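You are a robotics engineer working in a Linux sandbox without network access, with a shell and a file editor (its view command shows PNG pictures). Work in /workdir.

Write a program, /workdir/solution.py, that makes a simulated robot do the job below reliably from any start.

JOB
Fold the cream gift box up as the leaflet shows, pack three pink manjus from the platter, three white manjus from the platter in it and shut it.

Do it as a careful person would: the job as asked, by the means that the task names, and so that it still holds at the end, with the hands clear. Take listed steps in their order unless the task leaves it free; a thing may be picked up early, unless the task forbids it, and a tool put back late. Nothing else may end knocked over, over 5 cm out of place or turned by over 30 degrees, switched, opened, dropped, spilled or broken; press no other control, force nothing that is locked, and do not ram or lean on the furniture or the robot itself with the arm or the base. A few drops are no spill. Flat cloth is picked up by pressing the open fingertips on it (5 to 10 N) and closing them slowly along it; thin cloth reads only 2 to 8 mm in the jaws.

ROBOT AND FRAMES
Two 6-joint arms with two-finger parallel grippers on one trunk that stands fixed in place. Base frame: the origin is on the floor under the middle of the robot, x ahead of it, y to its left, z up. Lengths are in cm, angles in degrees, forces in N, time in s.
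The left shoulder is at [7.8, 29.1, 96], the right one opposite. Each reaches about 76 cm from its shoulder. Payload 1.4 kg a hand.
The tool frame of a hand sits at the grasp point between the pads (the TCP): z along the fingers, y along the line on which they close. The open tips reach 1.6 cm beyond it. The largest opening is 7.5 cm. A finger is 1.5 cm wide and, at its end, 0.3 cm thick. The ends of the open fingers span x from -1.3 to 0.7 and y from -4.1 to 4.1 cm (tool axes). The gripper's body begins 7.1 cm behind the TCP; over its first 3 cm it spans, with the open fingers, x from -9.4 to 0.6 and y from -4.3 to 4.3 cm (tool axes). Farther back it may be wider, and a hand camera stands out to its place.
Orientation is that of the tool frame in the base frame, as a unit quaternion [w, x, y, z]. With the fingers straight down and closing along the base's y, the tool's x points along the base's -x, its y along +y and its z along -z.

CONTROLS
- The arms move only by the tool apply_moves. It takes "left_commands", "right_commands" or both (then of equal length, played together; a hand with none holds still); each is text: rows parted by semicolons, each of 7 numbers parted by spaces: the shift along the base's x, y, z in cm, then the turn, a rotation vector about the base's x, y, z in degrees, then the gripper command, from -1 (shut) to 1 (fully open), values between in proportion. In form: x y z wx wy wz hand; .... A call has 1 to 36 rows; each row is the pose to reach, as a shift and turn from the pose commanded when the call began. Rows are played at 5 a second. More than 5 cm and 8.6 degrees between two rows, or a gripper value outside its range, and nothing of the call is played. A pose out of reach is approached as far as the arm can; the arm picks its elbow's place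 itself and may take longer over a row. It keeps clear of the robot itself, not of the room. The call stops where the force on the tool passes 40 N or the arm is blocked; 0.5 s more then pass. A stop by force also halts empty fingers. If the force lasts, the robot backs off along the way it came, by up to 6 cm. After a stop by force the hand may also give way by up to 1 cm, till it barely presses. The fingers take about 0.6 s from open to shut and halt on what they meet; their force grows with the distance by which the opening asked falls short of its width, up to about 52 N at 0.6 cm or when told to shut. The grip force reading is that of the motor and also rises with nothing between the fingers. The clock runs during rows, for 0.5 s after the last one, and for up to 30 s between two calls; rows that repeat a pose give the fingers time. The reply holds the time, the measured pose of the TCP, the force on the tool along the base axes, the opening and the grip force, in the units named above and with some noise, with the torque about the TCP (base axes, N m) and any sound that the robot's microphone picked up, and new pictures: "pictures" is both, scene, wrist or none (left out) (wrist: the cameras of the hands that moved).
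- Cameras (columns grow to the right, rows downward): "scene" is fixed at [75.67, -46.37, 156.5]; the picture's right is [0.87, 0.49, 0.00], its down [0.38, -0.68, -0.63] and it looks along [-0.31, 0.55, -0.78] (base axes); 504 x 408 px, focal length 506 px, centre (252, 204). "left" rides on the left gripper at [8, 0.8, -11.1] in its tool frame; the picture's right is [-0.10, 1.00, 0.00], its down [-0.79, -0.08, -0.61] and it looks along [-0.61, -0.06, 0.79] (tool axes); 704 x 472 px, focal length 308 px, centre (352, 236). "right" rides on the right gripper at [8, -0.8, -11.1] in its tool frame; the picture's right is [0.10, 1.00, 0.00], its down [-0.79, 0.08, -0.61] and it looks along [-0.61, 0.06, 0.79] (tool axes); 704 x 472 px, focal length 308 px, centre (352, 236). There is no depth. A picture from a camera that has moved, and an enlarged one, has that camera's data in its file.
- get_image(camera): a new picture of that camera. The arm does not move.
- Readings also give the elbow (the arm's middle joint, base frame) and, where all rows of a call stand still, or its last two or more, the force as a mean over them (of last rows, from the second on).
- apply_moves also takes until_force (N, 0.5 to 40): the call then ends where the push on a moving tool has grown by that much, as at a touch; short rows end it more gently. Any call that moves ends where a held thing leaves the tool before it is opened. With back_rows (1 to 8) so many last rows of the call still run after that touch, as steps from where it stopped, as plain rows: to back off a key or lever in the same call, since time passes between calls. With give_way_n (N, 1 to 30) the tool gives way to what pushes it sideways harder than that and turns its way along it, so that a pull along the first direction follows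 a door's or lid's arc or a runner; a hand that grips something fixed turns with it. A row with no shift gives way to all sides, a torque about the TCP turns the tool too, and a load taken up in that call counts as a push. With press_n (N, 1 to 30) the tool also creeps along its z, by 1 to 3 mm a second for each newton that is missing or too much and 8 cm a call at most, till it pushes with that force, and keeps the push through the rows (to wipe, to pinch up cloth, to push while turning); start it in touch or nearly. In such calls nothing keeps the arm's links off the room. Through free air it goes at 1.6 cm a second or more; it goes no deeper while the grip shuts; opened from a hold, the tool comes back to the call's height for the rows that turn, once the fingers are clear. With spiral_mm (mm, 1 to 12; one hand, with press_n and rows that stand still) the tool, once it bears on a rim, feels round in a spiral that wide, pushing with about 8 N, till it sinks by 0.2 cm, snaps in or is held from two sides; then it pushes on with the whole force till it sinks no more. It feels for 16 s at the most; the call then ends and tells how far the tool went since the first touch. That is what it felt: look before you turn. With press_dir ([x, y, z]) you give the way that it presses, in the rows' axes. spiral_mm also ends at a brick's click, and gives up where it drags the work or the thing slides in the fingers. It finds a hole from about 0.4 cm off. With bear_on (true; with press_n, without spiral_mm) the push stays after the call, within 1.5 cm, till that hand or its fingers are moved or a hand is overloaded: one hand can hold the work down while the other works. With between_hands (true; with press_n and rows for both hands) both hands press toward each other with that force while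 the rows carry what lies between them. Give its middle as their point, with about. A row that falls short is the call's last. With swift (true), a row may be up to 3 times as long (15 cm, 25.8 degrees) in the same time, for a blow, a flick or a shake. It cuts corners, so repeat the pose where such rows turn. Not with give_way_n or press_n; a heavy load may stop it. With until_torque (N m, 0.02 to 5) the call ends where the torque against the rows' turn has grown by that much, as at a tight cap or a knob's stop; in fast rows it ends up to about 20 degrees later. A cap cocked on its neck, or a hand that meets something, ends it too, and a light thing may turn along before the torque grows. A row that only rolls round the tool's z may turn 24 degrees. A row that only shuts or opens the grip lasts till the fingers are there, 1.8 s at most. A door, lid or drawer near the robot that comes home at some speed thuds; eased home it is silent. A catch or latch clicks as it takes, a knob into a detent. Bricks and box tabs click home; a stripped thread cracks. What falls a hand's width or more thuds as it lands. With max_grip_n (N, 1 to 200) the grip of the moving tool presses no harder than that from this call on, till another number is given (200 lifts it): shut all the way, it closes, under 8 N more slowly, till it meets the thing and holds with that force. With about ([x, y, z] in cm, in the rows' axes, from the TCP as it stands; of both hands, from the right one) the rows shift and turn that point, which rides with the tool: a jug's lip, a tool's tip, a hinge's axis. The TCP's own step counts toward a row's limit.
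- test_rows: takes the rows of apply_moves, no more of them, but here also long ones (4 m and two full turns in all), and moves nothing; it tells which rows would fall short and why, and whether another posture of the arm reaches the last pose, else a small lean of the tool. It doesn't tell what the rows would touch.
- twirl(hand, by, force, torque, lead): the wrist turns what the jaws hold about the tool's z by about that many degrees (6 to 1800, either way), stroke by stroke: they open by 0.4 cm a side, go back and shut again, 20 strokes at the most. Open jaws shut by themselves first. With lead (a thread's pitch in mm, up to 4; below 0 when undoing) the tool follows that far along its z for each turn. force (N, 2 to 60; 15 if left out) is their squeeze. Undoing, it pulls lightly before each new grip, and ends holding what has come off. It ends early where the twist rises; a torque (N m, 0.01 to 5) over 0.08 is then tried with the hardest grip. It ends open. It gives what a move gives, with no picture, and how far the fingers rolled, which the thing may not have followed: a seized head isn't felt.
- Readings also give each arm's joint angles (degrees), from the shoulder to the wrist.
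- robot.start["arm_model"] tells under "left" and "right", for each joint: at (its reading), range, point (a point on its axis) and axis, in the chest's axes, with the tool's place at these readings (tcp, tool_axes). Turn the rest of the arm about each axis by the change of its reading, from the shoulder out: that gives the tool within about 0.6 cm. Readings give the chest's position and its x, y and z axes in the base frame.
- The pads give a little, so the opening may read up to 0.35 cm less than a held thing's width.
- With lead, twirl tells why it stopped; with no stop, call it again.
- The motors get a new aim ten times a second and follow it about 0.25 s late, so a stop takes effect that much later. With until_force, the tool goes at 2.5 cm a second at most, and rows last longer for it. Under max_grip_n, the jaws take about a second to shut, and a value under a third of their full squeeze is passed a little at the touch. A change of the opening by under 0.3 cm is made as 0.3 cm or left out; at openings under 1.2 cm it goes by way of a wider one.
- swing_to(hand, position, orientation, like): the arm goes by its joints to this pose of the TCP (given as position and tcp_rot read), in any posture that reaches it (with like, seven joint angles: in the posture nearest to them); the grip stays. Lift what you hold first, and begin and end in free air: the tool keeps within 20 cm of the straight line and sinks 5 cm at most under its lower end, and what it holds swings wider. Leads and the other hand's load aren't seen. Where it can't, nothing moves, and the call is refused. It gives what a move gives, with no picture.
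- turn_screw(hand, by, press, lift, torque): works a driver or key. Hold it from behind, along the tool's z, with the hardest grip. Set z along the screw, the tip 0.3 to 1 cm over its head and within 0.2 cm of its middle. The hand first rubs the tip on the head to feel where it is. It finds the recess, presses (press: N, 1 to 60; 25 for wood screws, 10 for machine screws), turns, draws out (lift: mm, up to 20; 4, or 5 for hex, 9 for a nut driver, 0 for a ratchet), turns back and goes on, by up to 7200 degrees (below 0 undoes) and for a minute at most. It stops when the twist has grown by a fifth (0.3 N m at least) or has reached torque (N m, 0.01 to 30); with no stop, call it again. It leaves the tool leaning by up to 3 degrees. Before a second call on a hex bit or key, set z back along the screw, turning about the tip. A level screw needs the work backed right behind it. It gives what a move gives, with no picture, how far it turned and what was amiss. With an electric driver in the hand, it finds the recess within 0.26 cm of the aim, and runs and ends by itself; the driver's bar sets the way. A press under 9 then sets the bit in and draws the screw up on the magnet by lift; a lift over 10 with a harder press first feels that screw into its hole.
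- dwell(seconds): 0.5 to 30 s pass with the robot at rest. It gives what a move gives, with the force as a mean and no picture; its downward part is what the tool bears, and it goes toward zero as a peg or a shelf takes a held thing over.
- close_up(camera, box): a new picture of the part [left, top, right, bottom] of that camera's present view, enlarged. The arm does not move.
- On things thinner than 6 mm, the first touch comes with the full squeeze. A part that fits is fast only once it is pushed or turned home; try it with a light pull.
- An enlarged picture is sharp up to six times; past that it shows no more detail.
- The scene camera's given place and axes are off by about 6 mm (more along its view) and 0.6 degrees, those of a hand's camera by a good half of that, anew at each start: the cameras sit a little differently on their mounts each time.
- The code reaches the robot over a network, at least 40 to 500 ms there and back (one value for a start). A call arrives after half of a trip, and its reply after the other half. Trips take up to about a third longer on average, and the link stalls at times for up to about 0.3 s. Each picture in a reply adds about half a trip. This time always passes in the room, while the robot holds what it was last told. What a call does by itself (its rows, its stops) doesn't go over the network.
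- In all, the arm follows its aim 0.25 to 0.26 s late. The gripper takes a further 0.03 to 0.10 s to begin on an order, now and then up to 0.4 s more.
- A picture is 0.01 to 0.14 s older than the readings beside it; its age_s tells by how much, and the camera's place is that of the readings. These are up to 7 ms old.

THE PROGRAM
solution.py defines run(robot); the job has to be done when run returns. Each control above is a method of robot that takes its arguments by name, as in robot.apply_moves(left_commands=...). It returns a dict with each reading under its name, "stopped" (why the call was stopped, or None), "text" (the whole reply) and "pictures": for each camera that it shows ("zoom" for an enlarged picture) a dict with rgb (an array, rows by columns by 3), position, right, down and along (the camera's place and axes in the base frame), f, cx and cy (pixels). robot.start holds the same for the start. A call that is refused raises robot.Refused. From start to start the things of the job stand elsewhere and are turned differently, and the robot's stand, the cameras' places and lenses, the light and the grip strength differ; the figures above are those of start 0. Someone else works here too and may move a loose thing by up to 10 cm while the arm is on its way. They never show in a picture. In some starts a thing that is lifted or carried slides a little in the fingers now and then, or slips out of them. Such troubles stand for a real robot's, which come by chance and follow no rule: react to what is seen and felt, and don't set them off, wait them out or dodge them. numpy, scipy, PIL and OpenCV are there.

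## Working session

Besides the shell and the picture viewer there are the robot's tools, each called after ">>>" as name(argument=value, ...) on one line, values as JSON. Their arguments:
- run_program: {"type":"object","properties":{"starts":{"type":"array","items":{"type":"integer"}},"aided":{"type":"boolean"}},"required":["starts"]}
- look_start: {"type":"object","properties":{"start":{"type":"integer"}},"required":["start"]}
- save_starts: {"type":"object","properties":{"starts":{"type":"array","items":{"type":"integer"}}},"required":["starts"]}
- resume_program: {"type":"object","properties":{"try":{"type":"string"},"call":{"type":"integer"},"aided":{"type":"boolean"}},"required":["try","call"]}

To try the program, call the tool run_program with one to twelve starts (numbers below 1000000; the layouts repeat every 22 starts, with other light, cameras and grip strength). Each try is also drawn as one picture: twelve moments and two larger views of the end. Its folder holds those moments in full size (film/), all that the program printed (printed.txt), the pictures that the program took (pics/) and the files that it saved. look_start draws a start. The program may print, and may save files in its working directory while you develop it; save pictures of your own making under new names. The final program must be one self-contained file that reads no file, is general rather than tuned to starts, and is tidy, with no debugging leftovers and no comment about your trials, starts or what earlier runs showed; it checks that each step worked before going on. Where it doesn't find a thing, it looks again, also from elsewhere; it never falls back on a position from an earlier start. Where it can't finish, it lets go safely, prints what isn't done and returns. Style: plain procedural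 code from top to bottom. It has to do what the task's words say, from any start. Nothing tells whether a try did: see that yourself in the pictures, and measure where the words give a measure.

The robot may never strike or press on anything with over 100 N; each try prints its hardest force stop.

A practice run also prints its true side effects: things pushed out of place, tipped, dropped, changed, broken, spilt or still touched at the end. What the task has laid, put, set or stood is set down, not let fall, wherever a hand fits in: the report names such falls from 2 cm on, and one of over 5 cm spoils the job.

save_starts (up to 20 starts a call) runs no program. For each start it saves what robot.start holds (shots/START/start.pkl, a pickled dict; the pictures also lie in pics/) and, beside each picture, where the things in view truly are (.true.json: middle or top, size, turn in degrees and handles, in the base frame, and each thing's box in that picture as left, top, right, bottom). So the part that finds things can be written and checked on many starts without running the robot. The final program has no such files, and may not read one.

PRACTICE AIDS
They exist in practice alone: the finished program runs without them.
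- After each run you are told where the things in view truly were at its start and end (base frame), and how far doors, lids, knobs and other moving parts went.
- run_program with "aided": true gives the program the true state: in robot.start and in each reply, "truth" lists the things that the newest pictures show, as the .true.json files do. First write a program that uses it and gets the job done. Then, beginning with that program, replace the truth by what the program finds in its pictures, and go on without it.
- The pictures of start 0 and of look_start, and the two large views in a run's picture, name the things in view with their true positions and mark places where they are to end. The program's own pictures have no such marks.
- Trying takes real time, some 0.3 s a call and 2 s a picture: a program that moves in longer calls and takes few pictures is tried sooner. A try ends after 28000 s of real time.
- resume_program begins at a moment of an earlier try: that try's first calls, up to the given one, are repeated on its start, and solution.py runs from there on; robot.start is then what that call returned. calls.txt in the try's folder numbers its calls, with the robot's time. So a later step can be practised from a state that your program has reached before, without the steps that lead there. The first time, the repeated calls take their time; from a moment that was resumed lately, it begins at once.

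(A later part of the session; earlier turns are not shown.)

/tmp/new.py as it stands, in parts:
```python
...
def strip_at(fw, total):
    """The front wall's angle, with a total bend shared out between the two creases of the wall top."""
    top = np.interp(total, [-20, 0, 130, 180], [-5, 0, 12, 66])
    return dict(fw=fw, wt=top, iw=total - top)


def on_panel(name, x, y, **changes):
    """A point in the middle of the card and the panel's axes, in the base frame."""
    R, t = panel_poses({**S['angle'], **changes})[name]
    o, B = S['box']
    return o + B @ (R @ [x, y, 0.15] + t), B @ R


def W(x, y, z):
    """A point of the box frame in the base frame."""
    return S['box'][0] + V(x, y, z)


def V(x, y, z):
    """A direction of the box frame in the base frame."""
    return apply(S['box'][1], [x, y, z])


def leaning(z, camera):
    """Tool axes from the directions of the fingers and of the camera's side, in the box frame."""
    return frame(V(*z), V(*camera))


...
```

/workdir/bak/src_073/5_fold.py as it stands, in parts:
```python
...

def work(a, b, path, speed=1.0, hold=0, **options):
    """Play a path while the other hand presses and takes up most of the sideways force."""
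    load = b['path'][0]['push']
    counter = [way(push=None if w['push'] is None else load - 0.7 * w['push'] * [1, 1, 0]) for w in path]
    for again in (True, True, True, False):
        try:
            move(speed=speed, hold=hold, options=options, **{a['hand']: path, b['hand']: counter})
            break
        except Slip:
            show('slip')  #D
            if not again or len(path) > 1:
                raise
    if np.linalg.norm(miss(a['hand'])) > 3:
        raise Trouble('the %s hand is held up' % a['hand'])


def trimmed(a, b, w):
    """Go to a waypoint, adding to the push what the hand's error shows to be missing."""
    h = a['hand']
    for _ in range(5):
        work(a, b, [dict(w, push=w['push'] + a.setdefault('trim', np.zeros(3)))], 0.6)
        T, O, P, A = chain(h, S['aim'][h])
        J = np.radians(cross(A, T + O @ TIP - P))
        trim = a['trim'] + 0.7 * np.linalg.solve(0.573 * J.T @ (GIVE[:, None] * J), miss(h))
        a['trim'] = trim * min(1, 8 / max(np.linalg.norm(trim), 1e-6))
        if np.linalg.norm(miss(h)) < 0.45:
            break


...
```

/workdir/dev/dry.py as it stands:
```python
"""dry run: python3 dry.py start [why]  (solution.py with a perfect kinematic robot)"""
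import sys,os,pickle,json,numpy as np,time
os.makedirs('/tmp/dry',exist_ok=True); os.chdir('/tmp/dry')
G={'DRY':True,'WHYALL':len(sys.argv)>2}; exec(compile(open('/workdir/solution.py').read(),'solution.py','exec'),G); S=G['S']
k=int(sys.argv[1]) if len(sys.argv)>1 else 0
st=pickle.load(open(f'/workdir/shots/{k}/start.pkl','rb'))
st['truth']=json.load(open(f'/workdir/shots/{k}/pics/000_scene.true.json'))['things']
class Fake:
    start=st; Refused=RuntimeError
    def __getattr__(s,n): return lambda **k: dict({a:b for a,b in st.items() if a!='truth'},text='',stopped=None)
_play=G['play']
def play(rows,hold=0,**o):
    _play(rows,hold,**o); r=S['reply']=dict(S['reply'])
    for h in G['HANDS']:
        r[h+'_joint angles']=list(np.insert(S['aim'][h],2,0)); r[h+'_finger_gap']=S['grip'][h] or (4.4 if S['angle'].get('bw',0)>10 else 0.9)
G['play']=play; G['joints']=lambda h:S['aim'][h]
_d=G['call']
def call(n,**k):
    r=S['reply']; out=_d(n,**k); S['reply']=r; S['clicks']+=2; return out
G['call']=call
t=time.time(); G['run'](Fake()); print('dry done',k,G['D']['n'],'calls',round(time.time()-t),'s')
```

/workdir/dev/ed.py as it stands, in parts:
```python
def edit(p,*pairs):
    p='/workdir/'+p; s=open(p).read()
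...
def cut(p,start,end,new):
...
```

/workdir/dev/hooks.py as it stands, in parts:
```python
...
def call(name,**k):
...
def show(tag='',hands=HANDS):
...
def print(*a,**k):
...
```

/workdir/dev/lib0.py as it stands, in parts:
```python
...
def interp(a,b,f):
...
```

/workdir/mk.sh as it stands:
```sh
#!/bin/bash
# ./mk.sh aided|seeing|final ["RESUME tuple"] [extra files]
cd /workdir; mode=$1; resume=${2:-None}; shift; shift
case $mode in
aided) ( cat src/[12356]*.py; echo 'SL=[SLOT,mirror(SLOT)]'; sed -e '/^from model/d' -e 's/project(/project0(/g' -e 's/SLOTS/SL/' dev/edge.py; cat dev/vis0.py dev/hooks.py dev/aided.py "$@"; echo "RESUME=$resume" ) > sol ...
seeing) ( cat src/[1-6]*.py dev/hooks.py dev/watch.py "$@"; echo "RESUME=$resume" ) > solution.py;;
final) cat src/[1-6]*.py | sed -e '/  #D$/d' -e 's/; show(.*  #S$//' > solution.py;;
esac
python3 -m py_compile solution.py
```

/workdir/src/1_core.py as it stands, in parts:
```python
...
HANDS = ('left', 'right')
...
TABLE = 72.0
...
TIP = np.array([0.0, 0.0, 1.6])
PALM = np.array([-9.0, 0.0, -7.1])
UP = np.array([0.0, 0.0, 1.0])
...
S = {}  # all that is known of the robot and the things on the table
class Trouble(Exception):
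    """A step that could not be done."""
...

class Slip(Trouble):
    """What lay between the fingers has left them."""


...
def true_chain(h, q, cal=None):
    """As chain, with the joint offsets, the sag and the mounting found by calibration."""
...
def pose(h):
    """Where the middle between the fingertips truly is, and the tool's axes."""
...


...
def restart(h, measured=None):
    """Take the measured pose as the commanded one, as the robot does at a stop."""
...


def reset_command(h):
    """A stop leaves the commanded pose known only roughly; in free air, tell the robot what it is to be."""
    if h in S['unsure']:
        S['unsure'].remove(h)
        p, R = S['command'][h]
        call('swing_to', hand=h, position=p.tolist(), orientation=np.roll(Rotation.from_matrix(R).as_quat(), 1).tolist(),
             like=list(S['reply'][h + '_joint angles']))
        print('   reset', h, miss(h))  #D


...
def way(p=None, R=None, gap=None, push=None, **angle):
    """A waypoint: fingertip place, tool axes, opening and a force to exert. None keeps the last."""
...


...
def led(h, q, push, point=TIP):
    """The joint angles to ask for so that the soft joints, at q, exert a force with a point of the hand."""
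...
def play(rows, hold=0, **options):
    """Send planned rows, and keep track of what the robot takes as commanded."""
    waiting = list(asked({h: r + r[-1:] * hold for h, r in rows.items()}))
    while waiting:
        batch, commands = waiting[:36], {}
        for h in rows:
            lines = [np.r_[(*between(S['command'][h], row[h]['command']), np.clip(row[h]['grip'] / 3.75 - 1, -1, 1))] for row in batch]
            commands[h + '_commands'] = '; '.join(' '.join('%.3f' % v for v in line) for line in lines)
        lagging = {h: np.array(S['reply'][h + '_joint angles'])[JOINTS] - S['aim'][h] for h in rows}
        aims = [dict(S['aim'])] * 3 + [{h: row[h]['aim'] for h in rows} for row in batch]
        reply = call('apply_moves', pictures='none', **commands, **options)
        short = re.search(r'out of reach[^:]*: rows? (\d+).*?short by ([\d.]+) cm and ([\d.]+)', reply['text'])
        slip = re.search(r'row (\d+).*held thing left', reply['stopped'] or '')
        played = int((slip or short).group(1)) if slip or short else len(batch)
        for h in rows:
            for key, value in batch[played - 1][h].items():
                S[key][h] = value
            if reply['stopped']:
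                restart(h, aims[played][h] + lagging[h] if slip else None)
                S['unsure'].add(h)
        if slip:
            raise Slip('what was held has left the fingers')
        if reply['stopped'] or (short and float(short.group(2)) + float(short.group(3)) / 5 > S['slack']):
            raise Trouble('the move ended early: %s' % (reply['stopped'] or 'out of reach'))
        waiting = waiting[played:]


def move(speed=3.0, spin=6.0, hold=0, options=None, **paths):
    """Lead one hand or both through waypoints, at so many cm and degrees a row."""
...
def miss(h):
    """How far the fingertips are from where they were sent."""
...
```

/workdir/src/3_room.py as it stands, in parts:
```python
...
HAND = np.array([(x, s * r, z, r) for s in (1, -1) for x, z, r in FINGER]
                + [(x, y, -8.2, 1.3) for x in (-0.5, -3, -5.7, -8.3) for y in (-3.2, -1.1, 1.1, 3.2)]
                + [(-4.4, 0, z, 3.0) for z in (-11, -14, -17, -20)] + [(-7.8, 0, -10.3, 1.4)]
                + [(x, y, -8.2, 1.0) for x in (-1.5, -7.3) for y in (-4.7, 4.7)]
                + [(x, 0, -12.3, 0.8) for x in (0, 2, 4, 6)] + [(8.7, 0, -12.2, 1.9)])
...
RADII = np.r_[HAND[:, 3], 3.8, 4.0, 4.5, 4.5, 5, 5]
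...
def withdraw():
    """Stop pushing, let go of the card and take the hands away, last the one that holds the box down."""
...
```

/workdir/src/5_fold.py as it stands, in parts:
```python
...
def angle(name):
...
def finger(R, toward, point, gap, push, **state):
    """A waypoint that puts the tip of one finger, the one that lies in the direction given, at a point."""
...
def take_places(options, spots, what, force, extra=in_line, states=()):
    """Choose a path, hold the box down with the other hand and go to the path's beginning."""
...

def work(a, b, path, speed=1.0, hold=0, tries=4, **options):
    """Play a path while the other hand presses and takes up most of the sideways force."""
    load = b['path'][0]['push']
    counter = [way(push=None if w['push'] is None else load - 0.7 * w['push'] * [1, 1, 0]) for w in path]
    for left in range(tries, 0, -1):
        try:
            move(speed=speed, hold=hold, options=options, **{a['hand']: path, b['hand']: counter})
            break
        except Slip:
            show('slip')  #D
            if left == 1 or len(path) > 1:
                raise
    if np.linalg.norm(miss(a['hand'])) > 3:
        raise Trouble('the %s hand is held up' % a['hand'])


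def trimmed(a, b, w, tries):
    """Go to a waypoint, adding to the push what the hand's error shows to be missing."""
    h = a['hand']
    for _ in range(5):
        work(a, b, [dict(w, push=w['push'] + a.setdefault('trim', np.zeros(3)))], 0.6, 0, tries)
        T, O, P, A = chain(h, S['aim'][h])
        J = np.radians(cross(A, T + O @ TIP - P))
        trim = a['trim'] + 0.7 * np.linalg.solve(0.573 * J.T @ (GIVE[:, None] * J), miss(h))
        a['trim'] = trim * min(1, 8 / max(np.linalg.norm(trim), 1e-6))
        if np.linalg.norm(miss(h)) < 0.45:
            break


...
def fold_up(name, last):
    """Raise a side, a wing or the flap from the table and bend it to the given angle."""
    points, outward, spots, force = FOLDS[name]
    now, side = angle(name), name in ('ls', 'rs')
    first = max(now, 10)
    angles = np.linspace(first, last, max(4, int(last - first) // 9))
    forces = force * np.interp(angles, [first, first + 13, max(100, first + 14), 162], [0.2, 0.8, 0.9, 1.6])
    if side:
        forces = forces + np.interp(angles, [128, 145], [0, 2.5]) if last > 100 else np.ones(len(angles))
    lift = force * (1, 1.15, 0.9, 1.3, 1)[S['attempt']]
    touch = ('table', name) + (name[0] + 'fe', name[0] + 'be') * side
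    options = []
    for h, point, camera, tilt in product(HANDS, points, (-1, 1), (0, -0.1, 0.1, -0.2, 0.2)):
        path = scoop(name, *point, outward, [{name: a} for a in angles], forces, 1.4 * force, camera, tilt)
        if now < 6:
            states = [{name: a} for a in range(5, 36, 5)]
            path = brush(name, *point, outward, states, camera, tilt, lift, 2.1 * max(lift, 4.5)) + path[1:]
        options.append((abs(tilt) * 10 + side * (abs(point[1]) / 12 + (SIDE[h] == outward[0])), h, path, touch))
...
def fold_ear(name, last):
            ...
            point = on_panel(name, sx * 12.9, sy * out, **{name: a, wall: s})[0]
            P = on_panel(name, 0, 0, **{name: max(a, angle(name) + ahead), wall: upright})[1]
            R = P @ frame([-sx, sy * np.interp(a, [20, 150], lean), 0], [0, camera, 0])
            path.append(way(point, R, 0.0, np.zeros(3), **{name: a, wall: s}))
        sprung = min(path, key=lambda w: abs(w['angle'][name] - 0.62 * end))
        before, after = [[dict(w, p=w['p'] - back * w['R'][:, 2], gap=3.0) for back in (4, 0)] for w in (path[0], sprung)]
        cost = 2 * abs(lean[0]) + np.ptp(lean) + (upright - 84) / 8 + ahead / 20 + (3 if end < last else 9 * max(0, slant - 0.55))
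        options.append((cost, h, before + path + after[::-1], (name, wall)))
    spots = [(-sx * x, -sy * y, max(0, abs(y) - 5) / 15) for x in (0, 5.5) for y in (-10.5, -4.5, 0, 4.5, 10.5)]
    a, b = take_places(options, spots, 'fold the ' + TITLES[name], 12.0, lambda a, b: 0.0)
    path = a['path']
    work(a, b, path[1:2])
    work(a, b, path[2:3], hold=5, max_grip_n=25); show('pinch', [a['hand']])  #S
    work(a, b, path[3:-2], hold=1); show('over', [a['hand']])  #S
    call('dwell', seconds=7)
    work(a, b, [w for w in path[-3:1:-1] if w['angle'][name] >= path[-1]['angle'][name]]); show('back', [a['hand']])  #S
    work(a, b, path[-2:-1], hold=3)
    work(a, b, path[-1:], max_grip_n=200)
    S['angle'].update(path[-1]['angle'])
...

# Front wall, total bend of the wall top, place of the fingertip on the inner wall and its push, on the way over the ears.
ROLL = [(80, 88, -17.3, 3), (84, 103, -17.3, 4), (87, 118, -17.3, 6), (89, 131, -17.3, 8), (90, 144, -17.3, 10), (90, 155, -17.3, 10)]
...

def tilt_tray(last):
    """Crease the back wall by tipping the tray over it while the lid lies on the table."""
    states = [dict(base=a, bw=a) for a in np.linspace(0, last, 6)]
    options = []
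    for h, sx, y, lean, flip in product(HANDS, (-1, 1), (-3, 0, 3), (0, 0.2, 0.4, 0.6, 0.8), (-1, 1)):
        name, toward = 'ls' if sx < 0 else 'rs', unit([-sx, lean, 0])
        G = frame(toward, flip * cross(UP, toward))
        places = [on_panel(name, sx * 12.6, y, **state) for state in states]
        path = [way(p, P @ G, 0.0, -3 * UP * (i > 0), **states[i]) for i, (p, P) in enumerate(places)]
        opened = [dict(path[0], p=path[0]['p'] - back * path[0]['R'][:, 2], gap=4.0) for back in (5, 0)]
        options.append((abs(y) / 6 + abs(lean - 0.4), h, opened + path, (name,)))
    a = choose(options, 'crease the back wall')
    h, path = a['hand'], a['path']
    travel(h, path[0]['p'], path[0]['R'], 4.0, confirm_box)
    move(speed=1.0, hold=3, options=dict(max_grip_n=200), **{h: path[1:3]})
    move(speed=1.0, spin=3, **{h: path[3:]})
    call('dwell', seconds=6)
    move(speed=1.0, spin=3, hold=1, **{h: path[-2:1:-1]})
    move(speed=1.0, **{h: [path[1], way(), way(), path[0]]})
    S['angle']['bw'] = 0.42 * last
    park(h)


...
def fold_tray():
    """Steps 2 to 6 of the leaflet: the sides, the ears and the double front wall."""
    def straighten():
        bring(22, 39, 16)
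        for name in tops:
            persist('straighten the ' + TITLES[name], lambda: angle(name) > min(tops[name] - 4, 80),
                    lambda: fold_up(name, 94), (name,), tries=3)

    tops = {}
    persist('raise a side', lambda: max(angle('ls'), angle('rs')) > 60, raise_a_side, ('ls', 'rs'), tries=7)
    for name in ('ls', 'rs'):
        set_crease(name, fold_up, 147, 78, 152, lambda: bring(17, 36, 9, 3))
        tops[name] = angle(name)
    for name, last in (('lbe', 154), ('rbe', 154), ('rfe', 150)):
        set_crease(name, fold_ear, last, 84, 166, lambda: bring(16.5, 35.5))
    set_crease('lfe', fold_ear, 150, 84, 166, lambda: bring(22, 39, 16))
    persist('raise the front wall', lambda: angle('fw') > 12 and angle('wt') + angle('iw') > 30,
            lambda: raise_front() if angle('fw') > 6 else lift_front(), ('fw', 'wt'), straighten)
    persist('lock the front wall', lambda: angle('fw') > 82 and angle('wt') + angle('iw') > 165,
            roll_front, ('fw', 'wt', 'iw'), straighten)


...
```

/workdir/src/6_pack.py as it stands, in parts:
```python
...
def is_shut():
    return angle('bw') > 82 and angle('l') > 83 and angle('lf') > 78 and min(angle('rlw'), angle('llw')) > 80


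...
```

```bash
cd /workdir && cat src/3_room.py; grep -v '   @\|food' runs/075_start7/log.txt | awk '/> fold the left front ear/{n++} n>=2' | awk '/> lift the front/{n++} n==0' | cut -c1-230; grep food runs/075_start0/log.txt | tr '\n' ';'
```

```text
# ---------------------------------------------------------------- the hand as balls (x, [y,] z, radius in tool axes)
FINGER = np.array([(0.45, 1.45, 0.11), (-0.4, 1.45, 0.11), (0.3, 0, 0.25), (-1.7, 0, 0.25), (0.25, -1.3, 0.37),
                   (-1.3, -1.3, 0.37), (-2.8, -1.3, 0.37), (0, -3, 0.7), (-2, -3, 0.7), (-3.9, -3, 0.7),
                   (-0.5, -5.9, 1.2), (-2.5, -5.5, 1.2), (-4.5, -5.1, 1.2), (-6.5, -5.7, 1.1), (-8.5, -6.2, 1.0)])
HAND = np.array([(x, s * r, z, r) for s in (1, -1) for x, z, r in FINGER]
                + [(x, y, -8.2, 1.3) for x in (-0.5, -3, -5.7, -8.3) for y in (-3.2, -1.1, 1.1, 3.2)]
                + [(-4.4, 0, z, 3.0) for z in (-11, -14, -17, -20)] + [(-7.8, 0, -10.3, 1.4)]
                + [(x, y, -8.2, 1.0) for x in (-1.5, -7.3) for y in (-4.7, 4.7)]
                + [(x, 0, -12.3, 0.8) for x in (0, 2, 4, 6)] + [(8.7, 0, -12.2, 1.9)])
ON_FINGER = np.arange(len(HAND) + 6) < 2 * len(FINGER)
ON_PALM = np.r_[HAND[:, 2] == -8.2, [False] * 6]
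SLIDE = np.outer(np.sign(HAND[:, 1]) * (1 * ON_FINGER[:-6] - (np.abs(HAND[:, 1]) > 4.5)), [0, 0.5, 0])
MARGIN = np.r_[np.where(HAND[:, 2] < -10.5, 1.0, 1.8), [1.0] * 6]
RADII = np.r_[HAND[:, 3], 3.8, 4.0, 4.5, 4.5, 5, 5]
BULK = [10, 14, 25, 29, 30, 33, 42, 45, 47, 49, 56, 59, 60, 61, 63]


def balls(h, q, gap, model=true_chain):
    """Centres of the balls that make up the hand and the forearm."""
    T, O, P, _ = model(h, q)
    local = HAND[:, :3] + np.asarray(gap)[..., None, None] * SLIDE
    wrist, z = P[..., 4, :], O[..., 2]
    motor = wrist + 2 * unit(cross(z, cross(wrist - P[..., 5, :], z)))
    forearm = P[..., 3:4, :] + np.linspace(0, 1, 5)[:, None] * (P[..., 2:3, :] - P[..., 3:4, :])
    return np.concatenate([T[..., None, :] + local @ O.swapaxes(-1, -2), motor[..., None, :], forearm], -2)


def box_distance(points, half):
    d = np.maximum(np.abs(points) - half, 0)
    return np.sqrt(dot(d, d))


# ---------------------------------------------------------------- finding room
BAR = np.array([(4, 0, 83.9), (12, 42, 2.4)])
WHY = [0]  #D


def radial(h, p):
    return unit((p - [6, SIDE[h] * 30, 0]) * [1, 1, 0])


def tool(h, p, pitch, side=0, roll=0):
    """Tool axes pitched away from the shoulder, leant sideways and rolled."""
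    r = radial(h, p)
    return turn(side * r) @ turn(-pitch * cross(UP, r)) @ frame(-UP, -r) @ turn(np.multiply.outer(roll, UP))


def rough_posture(h, p, R):
    """Joint angles for fingertip poses by the arm's plain geometry, or None where it is too short."""
    wrist, z = p + R @ [-4.4, 0, -18.3], R[..., 2]
    r = radial(h, wrist)
    across = cross(UP, r)
    link = unit(z - across * dot(z, across)[..., None])
    d = wrist - 7.4 * link - [6, SIDE[h] * 30, 96] - 2 * r
    cosine = (dot(d, d) - 26.4 ** 2 - 25.2 ** 2) / (2 * 26.4 * 25.2)
    if np.abs(cosine).max() > 0.985:
        return None
    bend = np.arccos(cosine)
    shoulder = np.arctan2(dot(d, r), d[..., 2]) - np.arctan2(25.2 * np.sin(bend), 26.4 + 25.2 * cosine)
    pitch = np.arctan2(dot(link, r), link[..., 2]) % (2 * np.pi)
    axis = cross(link, across)
    q = np.stack([-SIDE[h] * np.arctan2(r[..., 1], r[..., 0]), shoulder, bend + 0.24, pitch - shoulder - bend - 0.24,
                  np.arccos(-SIDE[h] * dot(z, across)),
                  -SIDE[h] * np.arctan2(dot(R[..., 1], axis), -dot(R[..., 0], axis))], -1)
    return np.degrees(q) - S['cal'][h][:6]


def posture(h, p, R, spare=5.0):
    """Joint angles for fingertip poses, or None where one of them is out of reach."""
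    lo, hi = S['arm'][h]['range']
    q = rough_posture(h, p, R)
    if q is None or np.any(q < lo - 5) or np.any(q > hi + 5):
        return None
    T, O = true_chain(h, q)[:2]
    q = rough_posture(h, 2 * p - T - O @ TIP, R @ O.swapaxes(-1, -2) @ R)
    return q if q is not None and np.all(q > lo + spare) and np.all(q < hi - spare) else None


@lru_cache(maxsize=512)
def slabs(angles):
    """Axes and middles of the panels in the box frame."""
    poses = panel_poses(dict(angles))
    return np.array([R for R, _ in poses.values()]), np.array([t + R @ MIDDLES[k] for k, (R, t) in poses.items()])


def clearance(h, q, gap, angles=({},), touch=(), push=None):
    """The room that the arm has to the robot, the table and the things on it at each posture; and its balls."""
    true, asked = balls(h, q, gap), balls(h, q if push is None else led(h, q, push), gap, chain)
    free = {False: -RADII, True: 99 * ON_FINGER - RADII}
    room = {'robot': np.minimum(box_distance(asked - BAR[0], BAR[1]) - MARGIN, box_distance(true - BAR[0], BAR[1]) - 0.5) - RADII,
            'post': (box_distance(asked - [6, SIDE[h] * 30, 91], [1.5, 1.5, 5]) - 5.2 - RADII)[:, :-2],
            'table': true[..., 2] - TABLE + free['table' in touch]}
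    for name, (centre, axes, half) in S['things'].items():
        room[name] = box_distance((true - centre) @ axes, half) + free[name in touch]
    if S['manjus']:
        d = true[:, :, None] - np.array([m['at'] for m in S['manjus']])
        beside = np.maximum(np.hypot(d[..., 0], d[..., 1]) - 0.9, 0)
        room['manjus'] = np.hypot(beside, d[..., 2]).min(-1) - 1.4 - RADII
    room = {name: r.min(-1) for name, r in room.items()}
    if 'box' in S:
        o, B = S['box']
        R, t = map(np.array, zip(*[slabs(tuple({**S['angle'], **angle}.items())) for angle in angles]))
        away = box_distance((((true - o) @ B)[:, None] - t[:, :, None]) @ R, HALVES[:, None]) - RADII
        flat = (R[..., 2, 2] > 0.99) & (t[..., 2] < 0.5) & ('table' in touch)
        away += 99 * (flat | [name in touch for name in PANELS])[..., None] * ON_FINGER
        away += 1.2 * ('palm' in touch) * np.isin(list(PANELS), ('fw', 'wt', 'iw', 'rfe', 'lfe'))[:, None] * ON_PALM
        room.update(zip(PANELS, away.min(-1).T))
    WHY[0] = min((r.min(), k) for k, r in room.items())  #D
    return np.min(list(room.values()), 0), np.array([true, asked])


def apart(a, b, some=slice(None)):
    """The room between two arms, for each posture of the second."""
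    a, b, r = a[:, :, some], b[:, :, some], RADII[some]
    gaps = [(cdist(b[i].reshape(-1, 3), a[i].reshape(-1, 3)) - np.tile(r, a.shape[1])).min(1) for i in (0, 1)]
    return (np.minimum(gaps[0] - 0.7, gaps[1] - 2.0).reshape(-1, len(r)) - r).min(1)


def rate(h, path, touch):
    """The least room along a path, and the balls that the arm fills on it."""
    q = posture(h, np.array([w['p'] for w in path]), np.array([w['R'] for w in path]))
    if q is None:
        return -99.0, None
    push = np.array([np.zeros(3) if w['push'] is None else w['push'] for w in path])
    room, filled = clearance(h, q, [w['gap'] for w in path], [w['angle'] for w in path], touch, push)
    return room.min(), filled


def ranked(options, enough=1.5, keep=200):
    """Options (cost, hand, path, what may be touched) that have room, best first by room less cost."""
    found = []
    for cost, h, path, touch in sorted(options, key=lambda o: o[0]):
        room, filled = rate(h, path, touch)
        if room > -0.3:
            cost += 0.5 * min(S['attempt'], 2) * S['dice'].random()
            found.append(dict(cost=cost, hand=h, path=path, room=min(room, enough), balls=filled))
            found[-1]['why'] = WHY[0]  #D
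        if len(found) >= keep:
            break
    return sorted(found, key=lambda o: o['cost'] - o['room'])


def choose(options, what):
    found = ranked(options)
    if not found:
        raise NoRoom('no room to ' + what)
    debug(what, found[0])  #D
    return found[0]


def choose_pair(options, helpers, what, extra=lambda a, b: 0.0):
    """The best working path together with a place for the other hand."""
    best, support = (-99.0,), {}
    for a in ranked(options):
        h = OTHER[a['hand']]
        if h not in support:
            support[h] = ranked(helpers(h), keep=600)
        if a['room'] - a['cost'] <= best[0] or not support[h]:
            continue
        bounds = apart(a['balls'][:, ::-3], np.stack([b['balls'][:, -2] for b in support[h]], 1), BULK)
        for b, bound in zip(support[h], bounds):
            room, cost = min(a['room'], b['room']), a['cost'] + b['cost']
            if bound > -0.3 and min(room, bound) - cost > best[0] and min(room, bound) - cost - extra(a, b) > best[0]:
                room = min(room, apart(a['balls'], b['balls'][:, -3:]).min())
                if room > -0.3:
                    best = max(best, (room - cost - extra(a, b), a, b), key=lambda o: o[0])
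    if len(best) == 1:
        raise NoRoom('no room to ' + what)
    debug(what, *best[1:])  #D
    return best[1:]


def joint_rows(h, stops, gap):
    """Rows that lead through the given joint angles."""
    rows = []
    for a, b in zip(stops, stops[1:]):
        marks = [chain(h, a + f * (b - a)) for f in np.linspace(0, 1, 5)]
        steps = max(max(np.linalg.norm(u[0] - v[0]) / 3.0, np.linalg.norm(rotvec(u[1] @ v[1].T)) / 6.0)
                    for u, v in zip(marks, marks[1:]))
        n = max(1, int(np.ceil(4 * steps)))
        rows += [(a + f * (b - a), gap, np.zeros(3)) for f in np.arange(1, n + 1) / n]
    return rows


def exact(h, p, R):
    q = posture(h, p, R, spare=2.0)
    if q is not None:
        q, short = solve(h, p - R @ TIP, R, q)
        if short < 0.1:
            return q
    return None


def route(h, goal, gap):
    """Rows that lead to the given joint angles with the most room, and by how much they graze something."""
    start, k, dice = S['aim'][h], OTHER[h], S['dice']
    other = clearance(k, S['aim'][k][None], S['grip'][k], push=S['push'][k])[1]
    lo, hi = S['arm'][h]['range']

    def raised(q, height):
        T, R = true_chain(h, q)[:2]
        p = T + R @ TIP
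        rise = max(0.0, TABLE + height - p[2])
        found = (exact(h, p + rise * UP - back * rise * radial(h, p), R) for back in (0.0, 0.5, 1.0) if rise)
        return [q for q in found if q is not None][:1]

    def judged(stops):
        rows = joint_rows(h, [start] + stops + [goal], gap)
        room, filled = clearance(h, np.array([start] + [row[0] for row in rows]), gap)
        room, steps = np.minimum(room, apart(other, filled)), 0.4 * np.arange(len(room))
        lack = np.maximum(np.minimum(2.0, np.minimum(room[0] + steps, room[-1] + steps[::-1])) - room, 0)
        return dict(cost=lack.max() + 0.1 * lack.sum() + 0.01 * len(rows), lack=lack.max(), stops=stops, rows=rows,
                    graze=min(room[0], room[-1], 0) - room.min())

    best = judged([])
    for via, height in product(([], [exact(h, *parked(h))]), (8, 12, 17, 23)):
        if best['lack'] > 0.2:
            best = min(best, judged(raised(start, height) + via + raised(goal, height)), key=lambda o: o['cost'])
    for _ in range(250):
        if best['lack'] > 0.3:
            stops, i = list(best['stops']), dice.integers(len(best['stops']) + 1)
            a, b = ([start] + stops + [goal])[i:i + 2]
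            moved = i < len(stops) and dice.random() < 0.6
            q = b if moved else a + dice.random() * (b - a)
            stops[i:i + moved] = [np.clip(q + dice.normal(size=6) * dice.random() * [8, 8, 10, 14, 16, 25], lo + 3, hi - 3)]
            best = min(best, judged(stops), key=lambda o: o['cost'])
    if best['lack'] > 0.5: print('   travel lack', h, round(best['lack'], 1), round(best['graze'], 1))  #D
    return best['rows'], best['graze']


def travel(h, p, R, gap=None, check=None, graze=0.3):
    """Bring a hand through free air to a fingertip pose, with a check shortly before it is there."""
    goal = exact(h, p, R)
    if goal is None:
        raise Trouble('the %s hand cannot reach %s' % (h, np.round(p, 1)))
    if S['push'][h].any():
        move(**{h: way(push=np.zeros(3))})
    rows, grazes = route(h, goal, S['grip'][h] if gap is None else gap)
    if grazes > graze:
        raise Trouble('no free way for the %s hand' % h)
    if check:
        T, O = true_chain(h, np.array([row[0] for row in rows]))[:2]
        far = max(1, np.sum(np.linalg.norm(T + O @ TIP - p, axis=1) > 3))
        play({h: rows[:far]})
        check()
        rows = rows[far:]
    play({h: rows})


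def parked(h, aside=0.0):
    p = np.array([28.0, 48, 88] if h == 'left' else [24.0, -44, 88]) + aside * np.array([-14, 10 * SIDE[h], 3])
    return p, tool(h, p, 15)


def park(*hands, aside=0.0):
    for h in hands:
        if np.linalg.norm(aim(h)[0] - parked(h, aside)[0]) > 1:
            travel(h, *parked(h, aside), graze=2.0)
        reset_command(h)


def withdraw():
    """Stop pushing, let go of the card and take the hands away, last the one that holds the box down."""
    def press(h):
        if not S['push'][h].any():
            move(**{h: way(push=-10 * UP)})

    def relax(h):
        if h in low or S['push'][h].any():
            move(speed=1.0, **{h: way(*pose(h), push=np.zeros(3))})

    def let_go(h):
        if h in low and 0.15 < S['reply'][h + '_finger_gap'] < wide[h] - 0.4:
            move(hold=4, **{h: way(gap=wide[h])})

    def lift(h):
        p, R = aim(h)
        rise = np.clip(TABLE + 11 - p[2], 2, 8)
        ends = [p + rise * (unit(UP - R[:, 2]) - back * radial(h, p)) for back in (0, 0.3, 0.6)]
        for end in [end for end in ends if h in low and exact(h, end, R) is not None][:1]:
            move(speed=1.0, options=dict(max_grip_n=200), **{h: way(end)})
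            low.remove(h)

    holder, S['holder'], S['slack'] = S['holder'], None, 6.0
    low = [h for h in HANDS if pose(h)[0][2] < TABLE + 14]
    wide = {h: min(7.5, S['reply'][h + '_finger_gap'] + (4 if holder else 2)) for h in HANDS}
    first, second = sorted(HANDS, key=lambda h: (h == holder, -pose(h)[0][2]))
    steps = [(press if holder else relax, second)]
    steps += [(step, h) for h in (first, second) for step in (relax, let_go, let_go, let_go, lift, lift, park)]
    for step, h in steps + [(park, first)]:
        try:
            step(h)
        except Trouble as trouble:
            print('While withdrawing: %s' % trouble)
    S['slack'] = 1.2
 > fold the left front ear l c0.0 robot1.8 p[-8. -9. 7.] z[0.1 0. ] r c1.4 rfe1.1 p[6. -10. 0.] z[-0.3 0.4] ap0.8
   # 229 stopped in row 20 (right hand): the force on the tool passed its limit at 40 N (the readings are from after the stop); the commanded pose is now the measured one
Trying to fold the left front ear: the move ended early: stopped in row 20 (right hand): the force on the tool passed its limit at 40 N (the readings are from after the stop); the commanded pose is now the measured one
   reset right [0.49 0.02 0.18]
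 = [235] look u17.2 v37.0 -44 q0.94 e[0. 0.] 0 lfe60
 > fold the left front ear l c0.6 robot1.8 p[-8. -9. 7.] z[0.1 -0. ] r c1.3 rfe1.1 p[5. -11. 0.] z[-0.3 0.4] ap0.8
[243] pinch L [-7.3 -9.3 3. ] e[0. -0.2 -0.2] F[1. -0. 2.] g0.2 rfe=87 lfe=60 ls=82 box[1.1 0.8]0
[244] over L [-8.6 -4.3 3. ] e[0. -0.1 -0.1] F[1. -0. -2.] g0.2 fw=2 lfe=149 box[1.1 0.8]0
[246] back L [-6.8 -7. 3.1] e[-0. -0.1 -0.2] F[-0. -1. 0.] g0.2 fw=0 lfe=96 box[1.1 0.8]0
 = [252] look u17.2 v37.1 -44 q0.93 e[-0. -0.1] 0 lfe90
   food 6  [1.9 1.8 1.8 2.  2.  1.8] [7. 7. 7. 7. 7. 7.];   food 43  [1.  1.1 1.1 1.  1.1 1.1] [7. 7. 7. 7. 7. 7.];   food 362 right [0.6] [6.];   food 373 right [] [];   food 379 left [0.5] [7.];   food 390 left [0.3] [6.];   food 396 right [0.1] [6.];   food 407 right [0.2] [5.];   food 413 right [] [];   food 423 right [0.7] [6.];   food 435 right [0.4] [6.];   food 441 right [] [];   food 451 right [0.6] [5.];   food 463 right [0.1] [6.];   food 469 right [0.5] [6.];   food 482 right [] [];
```

```bash
cd /workdir && cp -r src bak/src_075 && cat dev/ed.py && cat > /tmp/e.py <<'E'
from ed import *
c='../src/1_core.py'
edit(c, """        for h in rows:
            for key, value in batch[played - 1][h].items():
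                S[key][h] = value
            if reply['stopped']:
                restart(h, aims[played][h] + lagging[h] if slip else None)
                S['unsure'].add(h)
""", """        for h in rows:
            for key, value in batch[played - 1][h].items():
                S[key][h] = value
        for h in HANDS if reply['stopped'] else ():
            restart(h, aims[played][h] + lagging[h] if slip and h in rows else None)
        S['unsure'].update(HANDS if reply['stopped'] else rows if short else ())
""")
edit(c, """    if h in S['unsure']:
        S['unsure'].remove(h)
""", """    if h in S['unsure'] or np.linalg.norm(miss(h)) > 1.5:
        S['unsure'].discard(h)
        print('   off', h, miss(h))  #D
""")
r='../src/3_room.py'
edit(r, "ON_FINGER = np.arange(len(HAND) + 6)", "ON_FINGER = np.arange(len(HAND) + 10)",
 "[False] * 6]", "[False] * 10]", "ON_FINGER[:-6]", "ON_FINGER[:-10]", "[1.0] * 6]", "[1.0] * 10]",
 "3.8, 4.0, 4.5, 4.5, 5, 5]", "3.8, np.linspace(4, 5, 9)]", "np.linspace(0, 1, 5)[:, None] * (P[..., 2:3", "np.linspace(0, 1, 9)[:, None] * (P[..., 2:3",
 "56, 59, 60, 61, 63]", "56, 59, 60, 62, 64, 66]", "- 5.2 - RADII)[:, :-2]", "- 5.2 - RADII)[:, :-4]")
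f='../src/5_fold.py'
edit(f, "(1, 1.15, 0.9, 1.3, 1)[S['attempt']]", "(1, 1.15, 0.9, 1.3)[S['attempt'] % 4]")
edit(f, "for y in (-10.5, -4.5, 0, 4.5, 10.5)]\n", "for y in (-10.5, -4.5, 0, 4.5, 10.5)]\n    spots += [(x, 17, 0.9) for x in (-6, 0, 6)]\n")
cut(f, "# Front wall, total bend of the wall top", "def tilt_tray", '''# The front wall's angle, the total bend of the wall top and the downward push, on the way over the ears and to the pinch.
ROLL = [(80, 88, 3), (84, 103, 4), (87, 118, 6), (89, 131, 8)]
CLOSE = [(90, 143, 12), (90, 155, 15), (90, 168, 17), (90, 180, 17)]


def roll_paths():
    """Ways to push the front strip over the ears with one finger, to pinch it, and to tip the hand till its palm lies on it."""
    inward, options = V(0, 1, 0), []
    fw, total = angle('fw'), angle('wt') + angle('iw')
    states = [(fw - 12, total, 0)] + [(fw + f * max(0, 74 - fw), total + 12 * f, 2 * f) for f in np.linspace(0, 1, 4)]
    states += [s for s in ROLL if s[1] > min(total + 15, 125)] + CLOSE
    for h, camera, tilt, lean in product(HANDS, (-1, 1), (0, 0.15, -0.15), (0.1, 0.2)):
        x, path = 3.8 * camera, []
        for fw, total, force in states:
            R = leaning((tilt * camera, lean * np.interp(total, [100, 150], [1, 0]), -1), (camera, 0, 0))
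            state = strip_at(fw, total)
            point, P = on_panel('iw', x, -17.3, **state)
            point = point - 0.15 * P[:, 2] - np.interp(fw + total, [50, 85, 97, 163, 180], [1.1, 0.55, 0.3, 0.22, 0]) * inward
            wall = on_panel('fw', x, -12.75, **state)[0] - 0.15 * inward
            span = abs((point - wall) @ R[:, 1]) + np.interp(fw + total, [187, 205, 220], [1.7, 0.7, 0.2])
            push = force * P[:, 2] * ([1, 1, 1] if force < 2.5 else UP) if force < 10 else -force * UP
            path.append(finger(R, inward, point, min(span, 7.5) * (fw + total > 110), push, **state))
        tipped = way(W(x, -7.25, 2.3), leaning((0.53 * camera, 0, -1), (camera, 0, 0)), 0.0, np.zeros(3), **state)
        path = [dict(path[0], p=path[0]['p'] + 3 * UP)] + path + [tipped]
        options.append((abs(tilt) * 5 + (0.2 - lean) * 3, h, path, ('iw', 'wt', 'fw', 'rfe', 'lfe', 'base', 'palm')))
    return options


def press_home(h):
    """Bear on the wall top with the palm, in short steps, till both tabs click."""
    q = S['aim'][h]
    with suppress(Stop):
        for force in (8, 13, 17, 21, 25, 28, 31, 34):
            if S['clicks'] < 2 and S['reply'][h + '_contact_force'][2] < 35:
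                T, O = true_chain(h, led(h, q, -force * UP, PALM))[:2]
                move(speed=1.0, **{h: way(T + O @ TIP, O)}); show('down', [h])  #S
        call('dwell', seconds=1 if S['clicks'] >= 2 else 5)


def roll_front():
    """Roll the front strip over the ears, pinch it and press it down till its tabs click into the base."""
    spots = [(x, y, max(0, y - 2) / 5) for x in (-6, -3, 0, 3, 6) for y in (2, 4, 5.5)]
    swing = [strip_at(93, total) for total in range(60, 130, 10)]
    a, b = take_places(roll_paths(), spots, 'roll the front', 16.0, lambda a, b: 0.0, swing)
    h, path, S['clicks'] = a['hand'], a['path'], 0
    work(a, b, path[1:6]); show('raised', [h])  #S
    for w in path[6:-5]:
        trimmed(a, b, w); show('roll %d' % sum(w['angle'].values()), [h])  #S
    for w in path[-5:-1]:
        work(a, b, [dict(w, gap=0.0)], 0.6, 1, max_grip_n=9); show('close', [h])  #S
    pinch = dict(path[-2], gap=0.0)
    for grip in (7, 5, 10, 7, 14):
        work(a, b, [dict(pinch, push=-6 * UP)], hold=4, max_grip_n=200); show('pinch', [h])  #S
        if S['reply'][h + '_finger_gap'] < 1.15 and pose(h)[0][2] < TABLE + 3.4:
            work(a, b, path[-1:], hold=1, max_grip_n=grip); show('tipped', [h])  #S
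            press_home(h)
            if S['clicks'] >= 2:
                break
            work(a, b, path[-1:])
        work(a, b, [dict(pinch, push=-20 * UP)], hold=3, max_grip_n=5); show('lower', [h])  #S
    else:
        raise Trouble('the tabs do not click')
    S['angle'].update(fw=90, wt=80, iw=100, rs=90, ls=90, rfe=90, lfe=90)
    withdraw()


''')
edit(f, "def trimmed(a, b, w, tries):", "def trimmed(a, b, w):", "np.zeros(3)))], 0.6, 0, tries)", "np.zeros(3)))], 0.6)",
 "def work(a, b, path, speed=1.0, hold=0, tries=4, **options):", "def work(a, b, path, speed=1.0, hold=0, **options):",
 "for left in range(tries, 0, -1):", "for left in range(4, 0, -1):",
 "lambda: angle('fw') > 82 and angle('wt') + angle('iw') > 165,\n            roll_front", "lambda: angle('fw') > 82 and S['clicks'] >= 2, roll_front")
edit(c, '''class Slip(Trouble):
''', '''class Stop(Trouble):
    """The robot has ended a move before its last row."""


class Slip(Stop):
''', "raise Trouble('the move ended early", "raise Stop('the move ended early")
p='../src/6_pack.py'
edit(p, "angle('bw') > 82 and angle('l') > 83 and angle('lf') > 78 and min(angle('rlw'), angle('llw')) > 80", "angle('bw') > 80 and angle('bw') + angle('l') > 173")
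E
cd dev; PYTHONPATH=. python3 /tmp/e.py; cd ..; grep '@' runs/075_start2/log.txt | tr '\n' ' ' | cut -c1-300; echo; grep '@' runs/075_start7/log.txt | tr '\n' ' '| cut -c1-400; echo; grep '@' runs/075_start6/log.txt | tr '\n' ' '| cut -c1-400; sed -n '/^def resumed/,$p' dev/hooks.py dev/watch.py | head -40
```

```text
def edit(p,*pairs):
    p='/workdir/'+p; s=open(p).read()
    for a,b in zip(pairs[::2],pairs[1::2]):
        assert a in s,(p,a[:60]); s=s.replace(a,b)
    open(p,'w').write(s)
def cut(p,start,end,new):
    p='/workdir/'+p; s=open(p).read(); i=s.index(start); j=s.index(end,i) if end else len(s); open(p,'w').write(s[:i]+new+s[j:])
   @ 46 cpu 13 wall 95    @ 63 cpu 20 wall 182    @ 72 cpu 21 wall 203    @ 89 cpu 27 wall 289    @ 106 cpu 32 wall 360    @ 123 cpu 38 wall 445    @ 140 cpu 45 wall 524    @ 157 cpu 52 wall 606    @ 166 cpu 54 wall 630    @ 183 cpu 62 wall 708    @ 197 cpu 70 wall 764    @ 215 cpu 81 wall 846    @ 

   @ 46 cpu 12 wall 84    @ 63 cpu 16 wall 166    @ 72 cpu 18 wall 184    @ 90 cpu 26 wall 273    @ 99 cpu 27 wall 290    @ 116 cpu 32 wall 360    @ 133 cpu 37 wall 445    @ 151 cpu 45 wall 504    @ 168 cpu 52 wall 580    @ 177 cpu 54 wall 603    @ 194 cpu 62 wall 677    @ 203 cpu 64 wall 700    @ 228 cpu 70 wall 792    @ 236 cpu 77 wall 815    @ 253 cpu 84 wall 894    @ 267 cpu 93 wall 967    @ 2

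   @ 46 cpu 13 wall 85    @ 63 cpu 17 wall 163    @ 72 cpu 18 wall 182    @ 89 cpu 27 wall 272    @ 98 cpu 28 wall 289    @ 115 cpu 33 wall 357    @ 132 cpu 38 wall 443    @ 149 cpu 46 wall 519    @ 166 cpu 54 wall 605    @ 175 cpu 56 wall 629    @ 193 cpu 65 wall 705    @ 210 cpu 71 wall 773    @ 224 cpu 80 wall 826    @ 242 cpu 91 wall 911    @ 282 cpu 107 wall 1037    @ 319 cpu 124 wall 1174   
def resumed(robot,steps):
    if not RESUME or (robot.start['clock']<1 and not DRY): note(robot.start); return steps[:globals().get('LAST',9)]
    for run,n,first in RESUME if isinstance(RESUME,list) else [RESUME]:
        a,b,r,_=pickle.load(open(glob.glob('/workdir/runs/%s/'%run)[0]+'state_%d.pkl'%n,'rb'))
        if np.abs(np.subtract(r['right_joint angles'],robot.start['right_joint angles'])).max()<0.5 and abs(r['clock']-robot.start['clock'])<8: break
    S.update(a); D.update(b); D['shown']={}
    if DRY: S['reply']=r
    return first if isinstance(first,list) else steps[first:]
def tbox():
    b=D['T']['box']; return np.array([b['centre'][0],b['centre'][1],72.0]),turn([0,0,b['yaw']])
def angles():
    return ' '.join(f"{k}={v['now']:.0f}" for k,v in D['T'].items() if 'now' in v and v['n']==D['n'] and abs(v['now']-D['shown'].get(k,0))>0.9 and not D['shown'].update({k:v['now']}))
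def show(tag='',hands=HANDS):
    if DRY: return
    r=S['reply']; o,B=S['box']; s=f"[{D['n']}] {tag}"
    for h in hands:
        p,R=pose(h); a,Ra=aim(h)
        s+=f" {h[0].upper()} {(B.T@(p-o)).round(1)} e{(B.T@(p-a)).round(1)} F{(B.T@r[h+'_contact_force']).round(0)} g{r[h+'_finger_gap']:.1f}"
    b=D['T'].get('box')
    print(re.sub(' +',' ',s).replace('[ ','['),angles(),(f"box{(B.T@(np.array(b['centre'])-o)).round(1)[:2]}{b['yaw']-rotvec(B)[2]:.0f}" if b and b['n']==D['n'] else ''))
def debug(what,*os):
    o,B=S['box']
    print(re.sub(' +',' ',' > '+what+' '+' '.join(f"{a['hand'][0]} c{a['cost']:.1f} {a['why'][1]}{a['why'][0]:.1f} p{(B.T@(a['path'][0]['p']-o)).round(0)} z{(B.T@a['path'][0]['R'][:,2]).round(1)[:2]}" for a in os)).replace('[ ','['),'ap%.1f'%apart(os[0]['balls'],os[1]['balls'][:,-3:]).min() if len(os)>1 and what!='pack' else '')
_ranked=ranked
def ranked(options, enough=1.5, keep=200):
    out=_ranked(options, enough, keep)
    if not out and DRY and globals().get('WHYALL'):
        c=Counter(); best={}
        for cost,h,path,touch in options[:600]:
            WHY[0]=(0,'reach'); r,_=rate(h,path,touch); k=h[0]+':'+WHY[0][1]; c[k]+=1; best[k]=max(best.get(k,-99),r)
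        print('   why',len(out),'of',len(options),*[f'{k} n{n} {best[k]:.1f};' for k,n in c.most_common(6)])
    return out
import builtins
def print(*a,**k):
    if DRY or str(a[0]).startswith(('Stopped','The box is')): builtins.print(*a,**k)
    if not DRY:
        with open('log.txt','a') as f: builtins.print(*a,**k,file=f)

# ======== logs against the truth, and checkpoints
T0=time.time()Traceback (most recent call last):
  File "/tmp/e.py", line 3, in <module>
    edit(c, """        for h in rows:
    ~~~~^^^^^^^^^^^^^^^^^^^^^^^^^^^^^
                for key, value in batch[played - 1][h].items():
                ^^^^^^^^^^^^^^^^^^^^^^^^^^^^^^^^^^^^^^^^^^^^^^^
    ...<9 lines>...
            S['unsure'].update(HANDS if reply['stopped'] else rows if short else ())
            ^^^^^^^^^^^^^^^^^^^^^^^^^^^^^^^^^^^^^^^^^^^^^^^^^^^^^^^^^^^^^^^^^^^^^^^^
    """)
    ^^^^
  File "/workdir/dev/ed.py", line 2, in edit
    p='/workdir/'+p; s=open(p).read()
                       ~~~~^^^
FileNotFoundError: [Errno 2] No such file or directory: '/workdir/../src/1_core.py'
```

```bash
cd /workdir && sed -i "s#'\.\./src/#'src/#" /tmp/e.py && cd dev && PYTHONPATH=. python3 /tmp/e.py; cd ..; ls runs/075_start7/state_28* runs/075_start2/state_21* runs/075_start6/state_24*; ./mk.sh seeing "[('075_start2',215,1),('075_start7',285,1),('075_start6',242,1)]" && cd dev && (OMP_NUM_THREADS=1 python3 dry.py 7 > /tmp/d7.txt 2>&1 & OMP_NUM_THREADS=1 python3 dry.py 2 > /tmp/d2.txt 2>&1; wait); cut -c1-130 /tmp/d7.txt | tail -32; grep -c . /tmp/d2.txt; grep -v '^ >' /tmp/d2.txt | tail
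```

```text
runs/075_start2/state_215.pkl
runs/075_start6/state_242.pkl
runs/075_start7/state_285.pkl
 > roll the front r c0.0 wt1.6 p[4. -16. 8.] z[-0. 0.2] l c1.4 rbe1.8 p[0. 6. 0.] z[0.2 -0.4] ap2.3
 > move the box l c0.0 manjus2.2 p[10. 3. 7.] z[0. 0.] 
 > fold the tuck flap l c0.0 lf7.0 p[0. 29. 3.] z[0. -0.1] r c2.8 rbe0.5 p[-0. 17. 0.] z[-0.4 0.6] ap-0.2
 > fold the right wing l c0.0 lf3.2 p[12. 19. 3.] z[-0.1 0. ] r c2.5 robot0.3 p[-7. 17. 0.] z[-0.1 0.7] ap1.3
 > fold the left wing l c0.0 lf3.3 p[-12. 19. 3.] z[0.1 -0. ] r c1.1 rbe2.1 p[5. 17. 0.] z[-0.3 0.4] ap1.4
 > move the box l c0.0 base2.9 p[10. 3. 7.] z[0. 0.] 
 > crease the back wall l c0.2 robot1.0 p[-10. -1. 8.] z[0. 0.2] 
 > pack r c0.2 rs0.8 p[15. -2. 7.] z[0. 0.] r c0.0 iw2.5 p[0. -3. 7.] z[0. 0.] 
 > pack l c0.5 rlw1.0 p[15. 6. 7.] z[0.6 -0. ] l c0.7 lbe0.5 p[6. -3. 7.] z[0.4 -0.4] 
 > pack l c0.3 rlw1.2 p[15. 14. 7.] z[0.3 0. ] l c0.8 ls0.3 p[-6. -3. 7.] z[-0. 0.3] 
 > pack r c0.2 manjus3.9 p[23. -1. 7.] z[0.1 0.3] r c0.2 rbe1.5 p[-0. 3. 7.] z[-0. 0.3] 
 > pack r c0.3 manjus4.3 p[23. 7. 7.] z[0.1 0.4] r c0.4 ls0.5 p[-6. 3. 7.] z[-0.2 0.4] 
 > pack l c0.4 rlw0.9 p[23. 14. 7.] z[0.5 0.2] l c0.7 rs0.4 p[6. 3. 7.] z[0.3 0.5] 
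 > shut the lid l c1.0 rbe2.1 p[2. 28. 10.] z[0.6 -0.4] r c1.1 robot0.8 p[1. -10. 7.] z[-0.2 0.6] ap1.9
The box is folded, packed and shut.
dry done 7 428 calls 26 s
16
The box is folded, packed and shut.
dry done 2 428 calls 25 s
```

>>> resume_program(try="075_start2", call=215, aided=true)

```text
start 2: the program ran to its end; ended at 852 s after 83 calls; force stops 0; side effects: none; picture: runs/076_start2/film.png
truly, at the start (base frame, cm): cream gift box middle [43.3, 12.2, 72.1], turned -40.0 degrees; pink manju middle [55.7, -13.6, 74.2], turned -45.0 degrees; cream gift box inside top [43.4, 12.4, 72.3], turned -40.0 degrees; pink manju middle [61.2, -8.1, 74.2], turned -45.0 degrees; pink manju middle [66.7, -2.6, 74.2], turned -45.0 degrees; white manju middle [72.3, -8.3, 74.2], turned -45.0 degrees; white manju middle [61.3, -19.3, 74.2], turned -45.0 degrees; white manju middle [66.8, -13.8, 74.2], turned -45.0 degrees; cream gift box left front ear middle [27.0, 12.5, 72.1], turned to -0.0 degrees (shut 90.0, open 0.0); cream gift box wall top middle [34.9, 2.2, 72.1], turned to -0.0 degrees (shut 90.0, open 0.0); cream gift box inner wall middle [33.1, 0.0, 72.1], turned to -0.0 degrees (shut 90.0, open 0.0); cream gift box front wall middle [36.8, 4.4, 72.1], turned to -0.0 degrees (shut 90.0, open 0.0); cream gift box left side middle [33.6, 20.4, 72.1], turned to 0.0 degrees (shut 90.0, open 0.0); cream gift box right front ear middle [46.5, -3.8, 72.1], turned to -0.0 degrees (shut 90.0, open 0.0); cream gift box left back ear middle [40.1, 28.2, 72.1], turned to 0.0 degrees (shut 90.0, open 0.0); cream gift box back wall middle [49.9, 20.1, 72.1], turned to -0.0 degrees (shut 90.0, open 0.0)
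truly, at the end (base frame, cm): cream gift box middle [43.4, 12.3, 72.1], turned -45.0 degrees; pink manju middle [55.6, -13.6, 74.2], turned -45.0 degrees; cream gift box inside top [43.5, 12.4, 72.3], turned -45.0 degrees; pink manju middle [61.2, -8.1, 74.2], turned -45.0 degrees; pink manju middle [66.7, -2.6, 74.2], turned -45.0 degrees; white manju middle [72.3, -8.3, 74.2], turned -45.0 degrees; white manju middle [61.3, -19.3, 74.2], turned -45.0 degrees; white manju middle [66.8, -13.8, 74.2], turned -45.0 degrees; cream gift box left lid wing middle [49.5, 34.7, 74.3], turned to 0.2 degrees (shut 90.0, open 0.0); cream gift box left back ear middle [43.2, 22.9, 75.0], turned to 89.9 degrees (shut 90.0, open 0.0); cream gift box left side middle [36.0, 19.8, 74.7], turned to 82.8 degrees (shut 90.0, open 0.0); cream gift box left front ear middle [32.8, 12.5, 75.1], turned to 87.7 degrees (shut 90.0, open 0.0); cream gift box lid middle [57.5, 26.2, 74.2], turned to 4.5 degrees (shut 90.0, open 0.0); cream gift box back wall middle [50.7, 19.5, 72.5], turned to 7.2 degrees (shut 90.0, open 0.0); cream gift box lid flap middle [63.9, 32.5, 76.1], turned to 0.5 degrees (shut 90.0, open 0.0); cream gift box inner wall middle [36.5, 5.6, 77.7], turned to 73.7 degrees (shut 90.0, open 0.0)
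truly, parts that move: cream gift box left front ear turns from 90 (shut) to 0 (open) degrees: -0 at the start, -9.4 to 149.2 on the way, 87.7 at the end; cream gift box wall top turns from 90 (shut) to 0 (open) degrees: -0 at the start, -0 to 61.6 on the way, 27 at the end; cream gift box inner wall turns from 90 (shut) to 0 (open) degrees: -0 at the start, -0 to 124.8 on the way, 73.7 at the end; cream gift box front wall turns from 90 (shut) to 0 (open) degrees: -0 at the start, -0 to 90.5 on the way, 42.7 at the end; cream gift box left side turns from 90 (shut) to 0 (open) degrees: 0 at the start, 0 to 139.1 on the way, 82.8 at the end; cream gift box right front ear turns from 90 (shut) to 0 (open) degrees: -0 at the start, -11.9 to 148.5 on the way, 87.7 at the end; cream gift box left back ear turns from 90 (shut) to 0 (open) degrees: 0 at the start, -9.3 to 153.6 on the way, 89.9 at the end; cream gift box back wall turns from 90 (shut) to 0 (open) degrees: -0 at the start, -1 to 12.5 on the way, 7.2 at the end
Stopped: the box is not to be seen. Not done: fold the tray; fold the back wall, the wings and the flap; pack the pink manjus; pack the white manjus; shut the box.
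```

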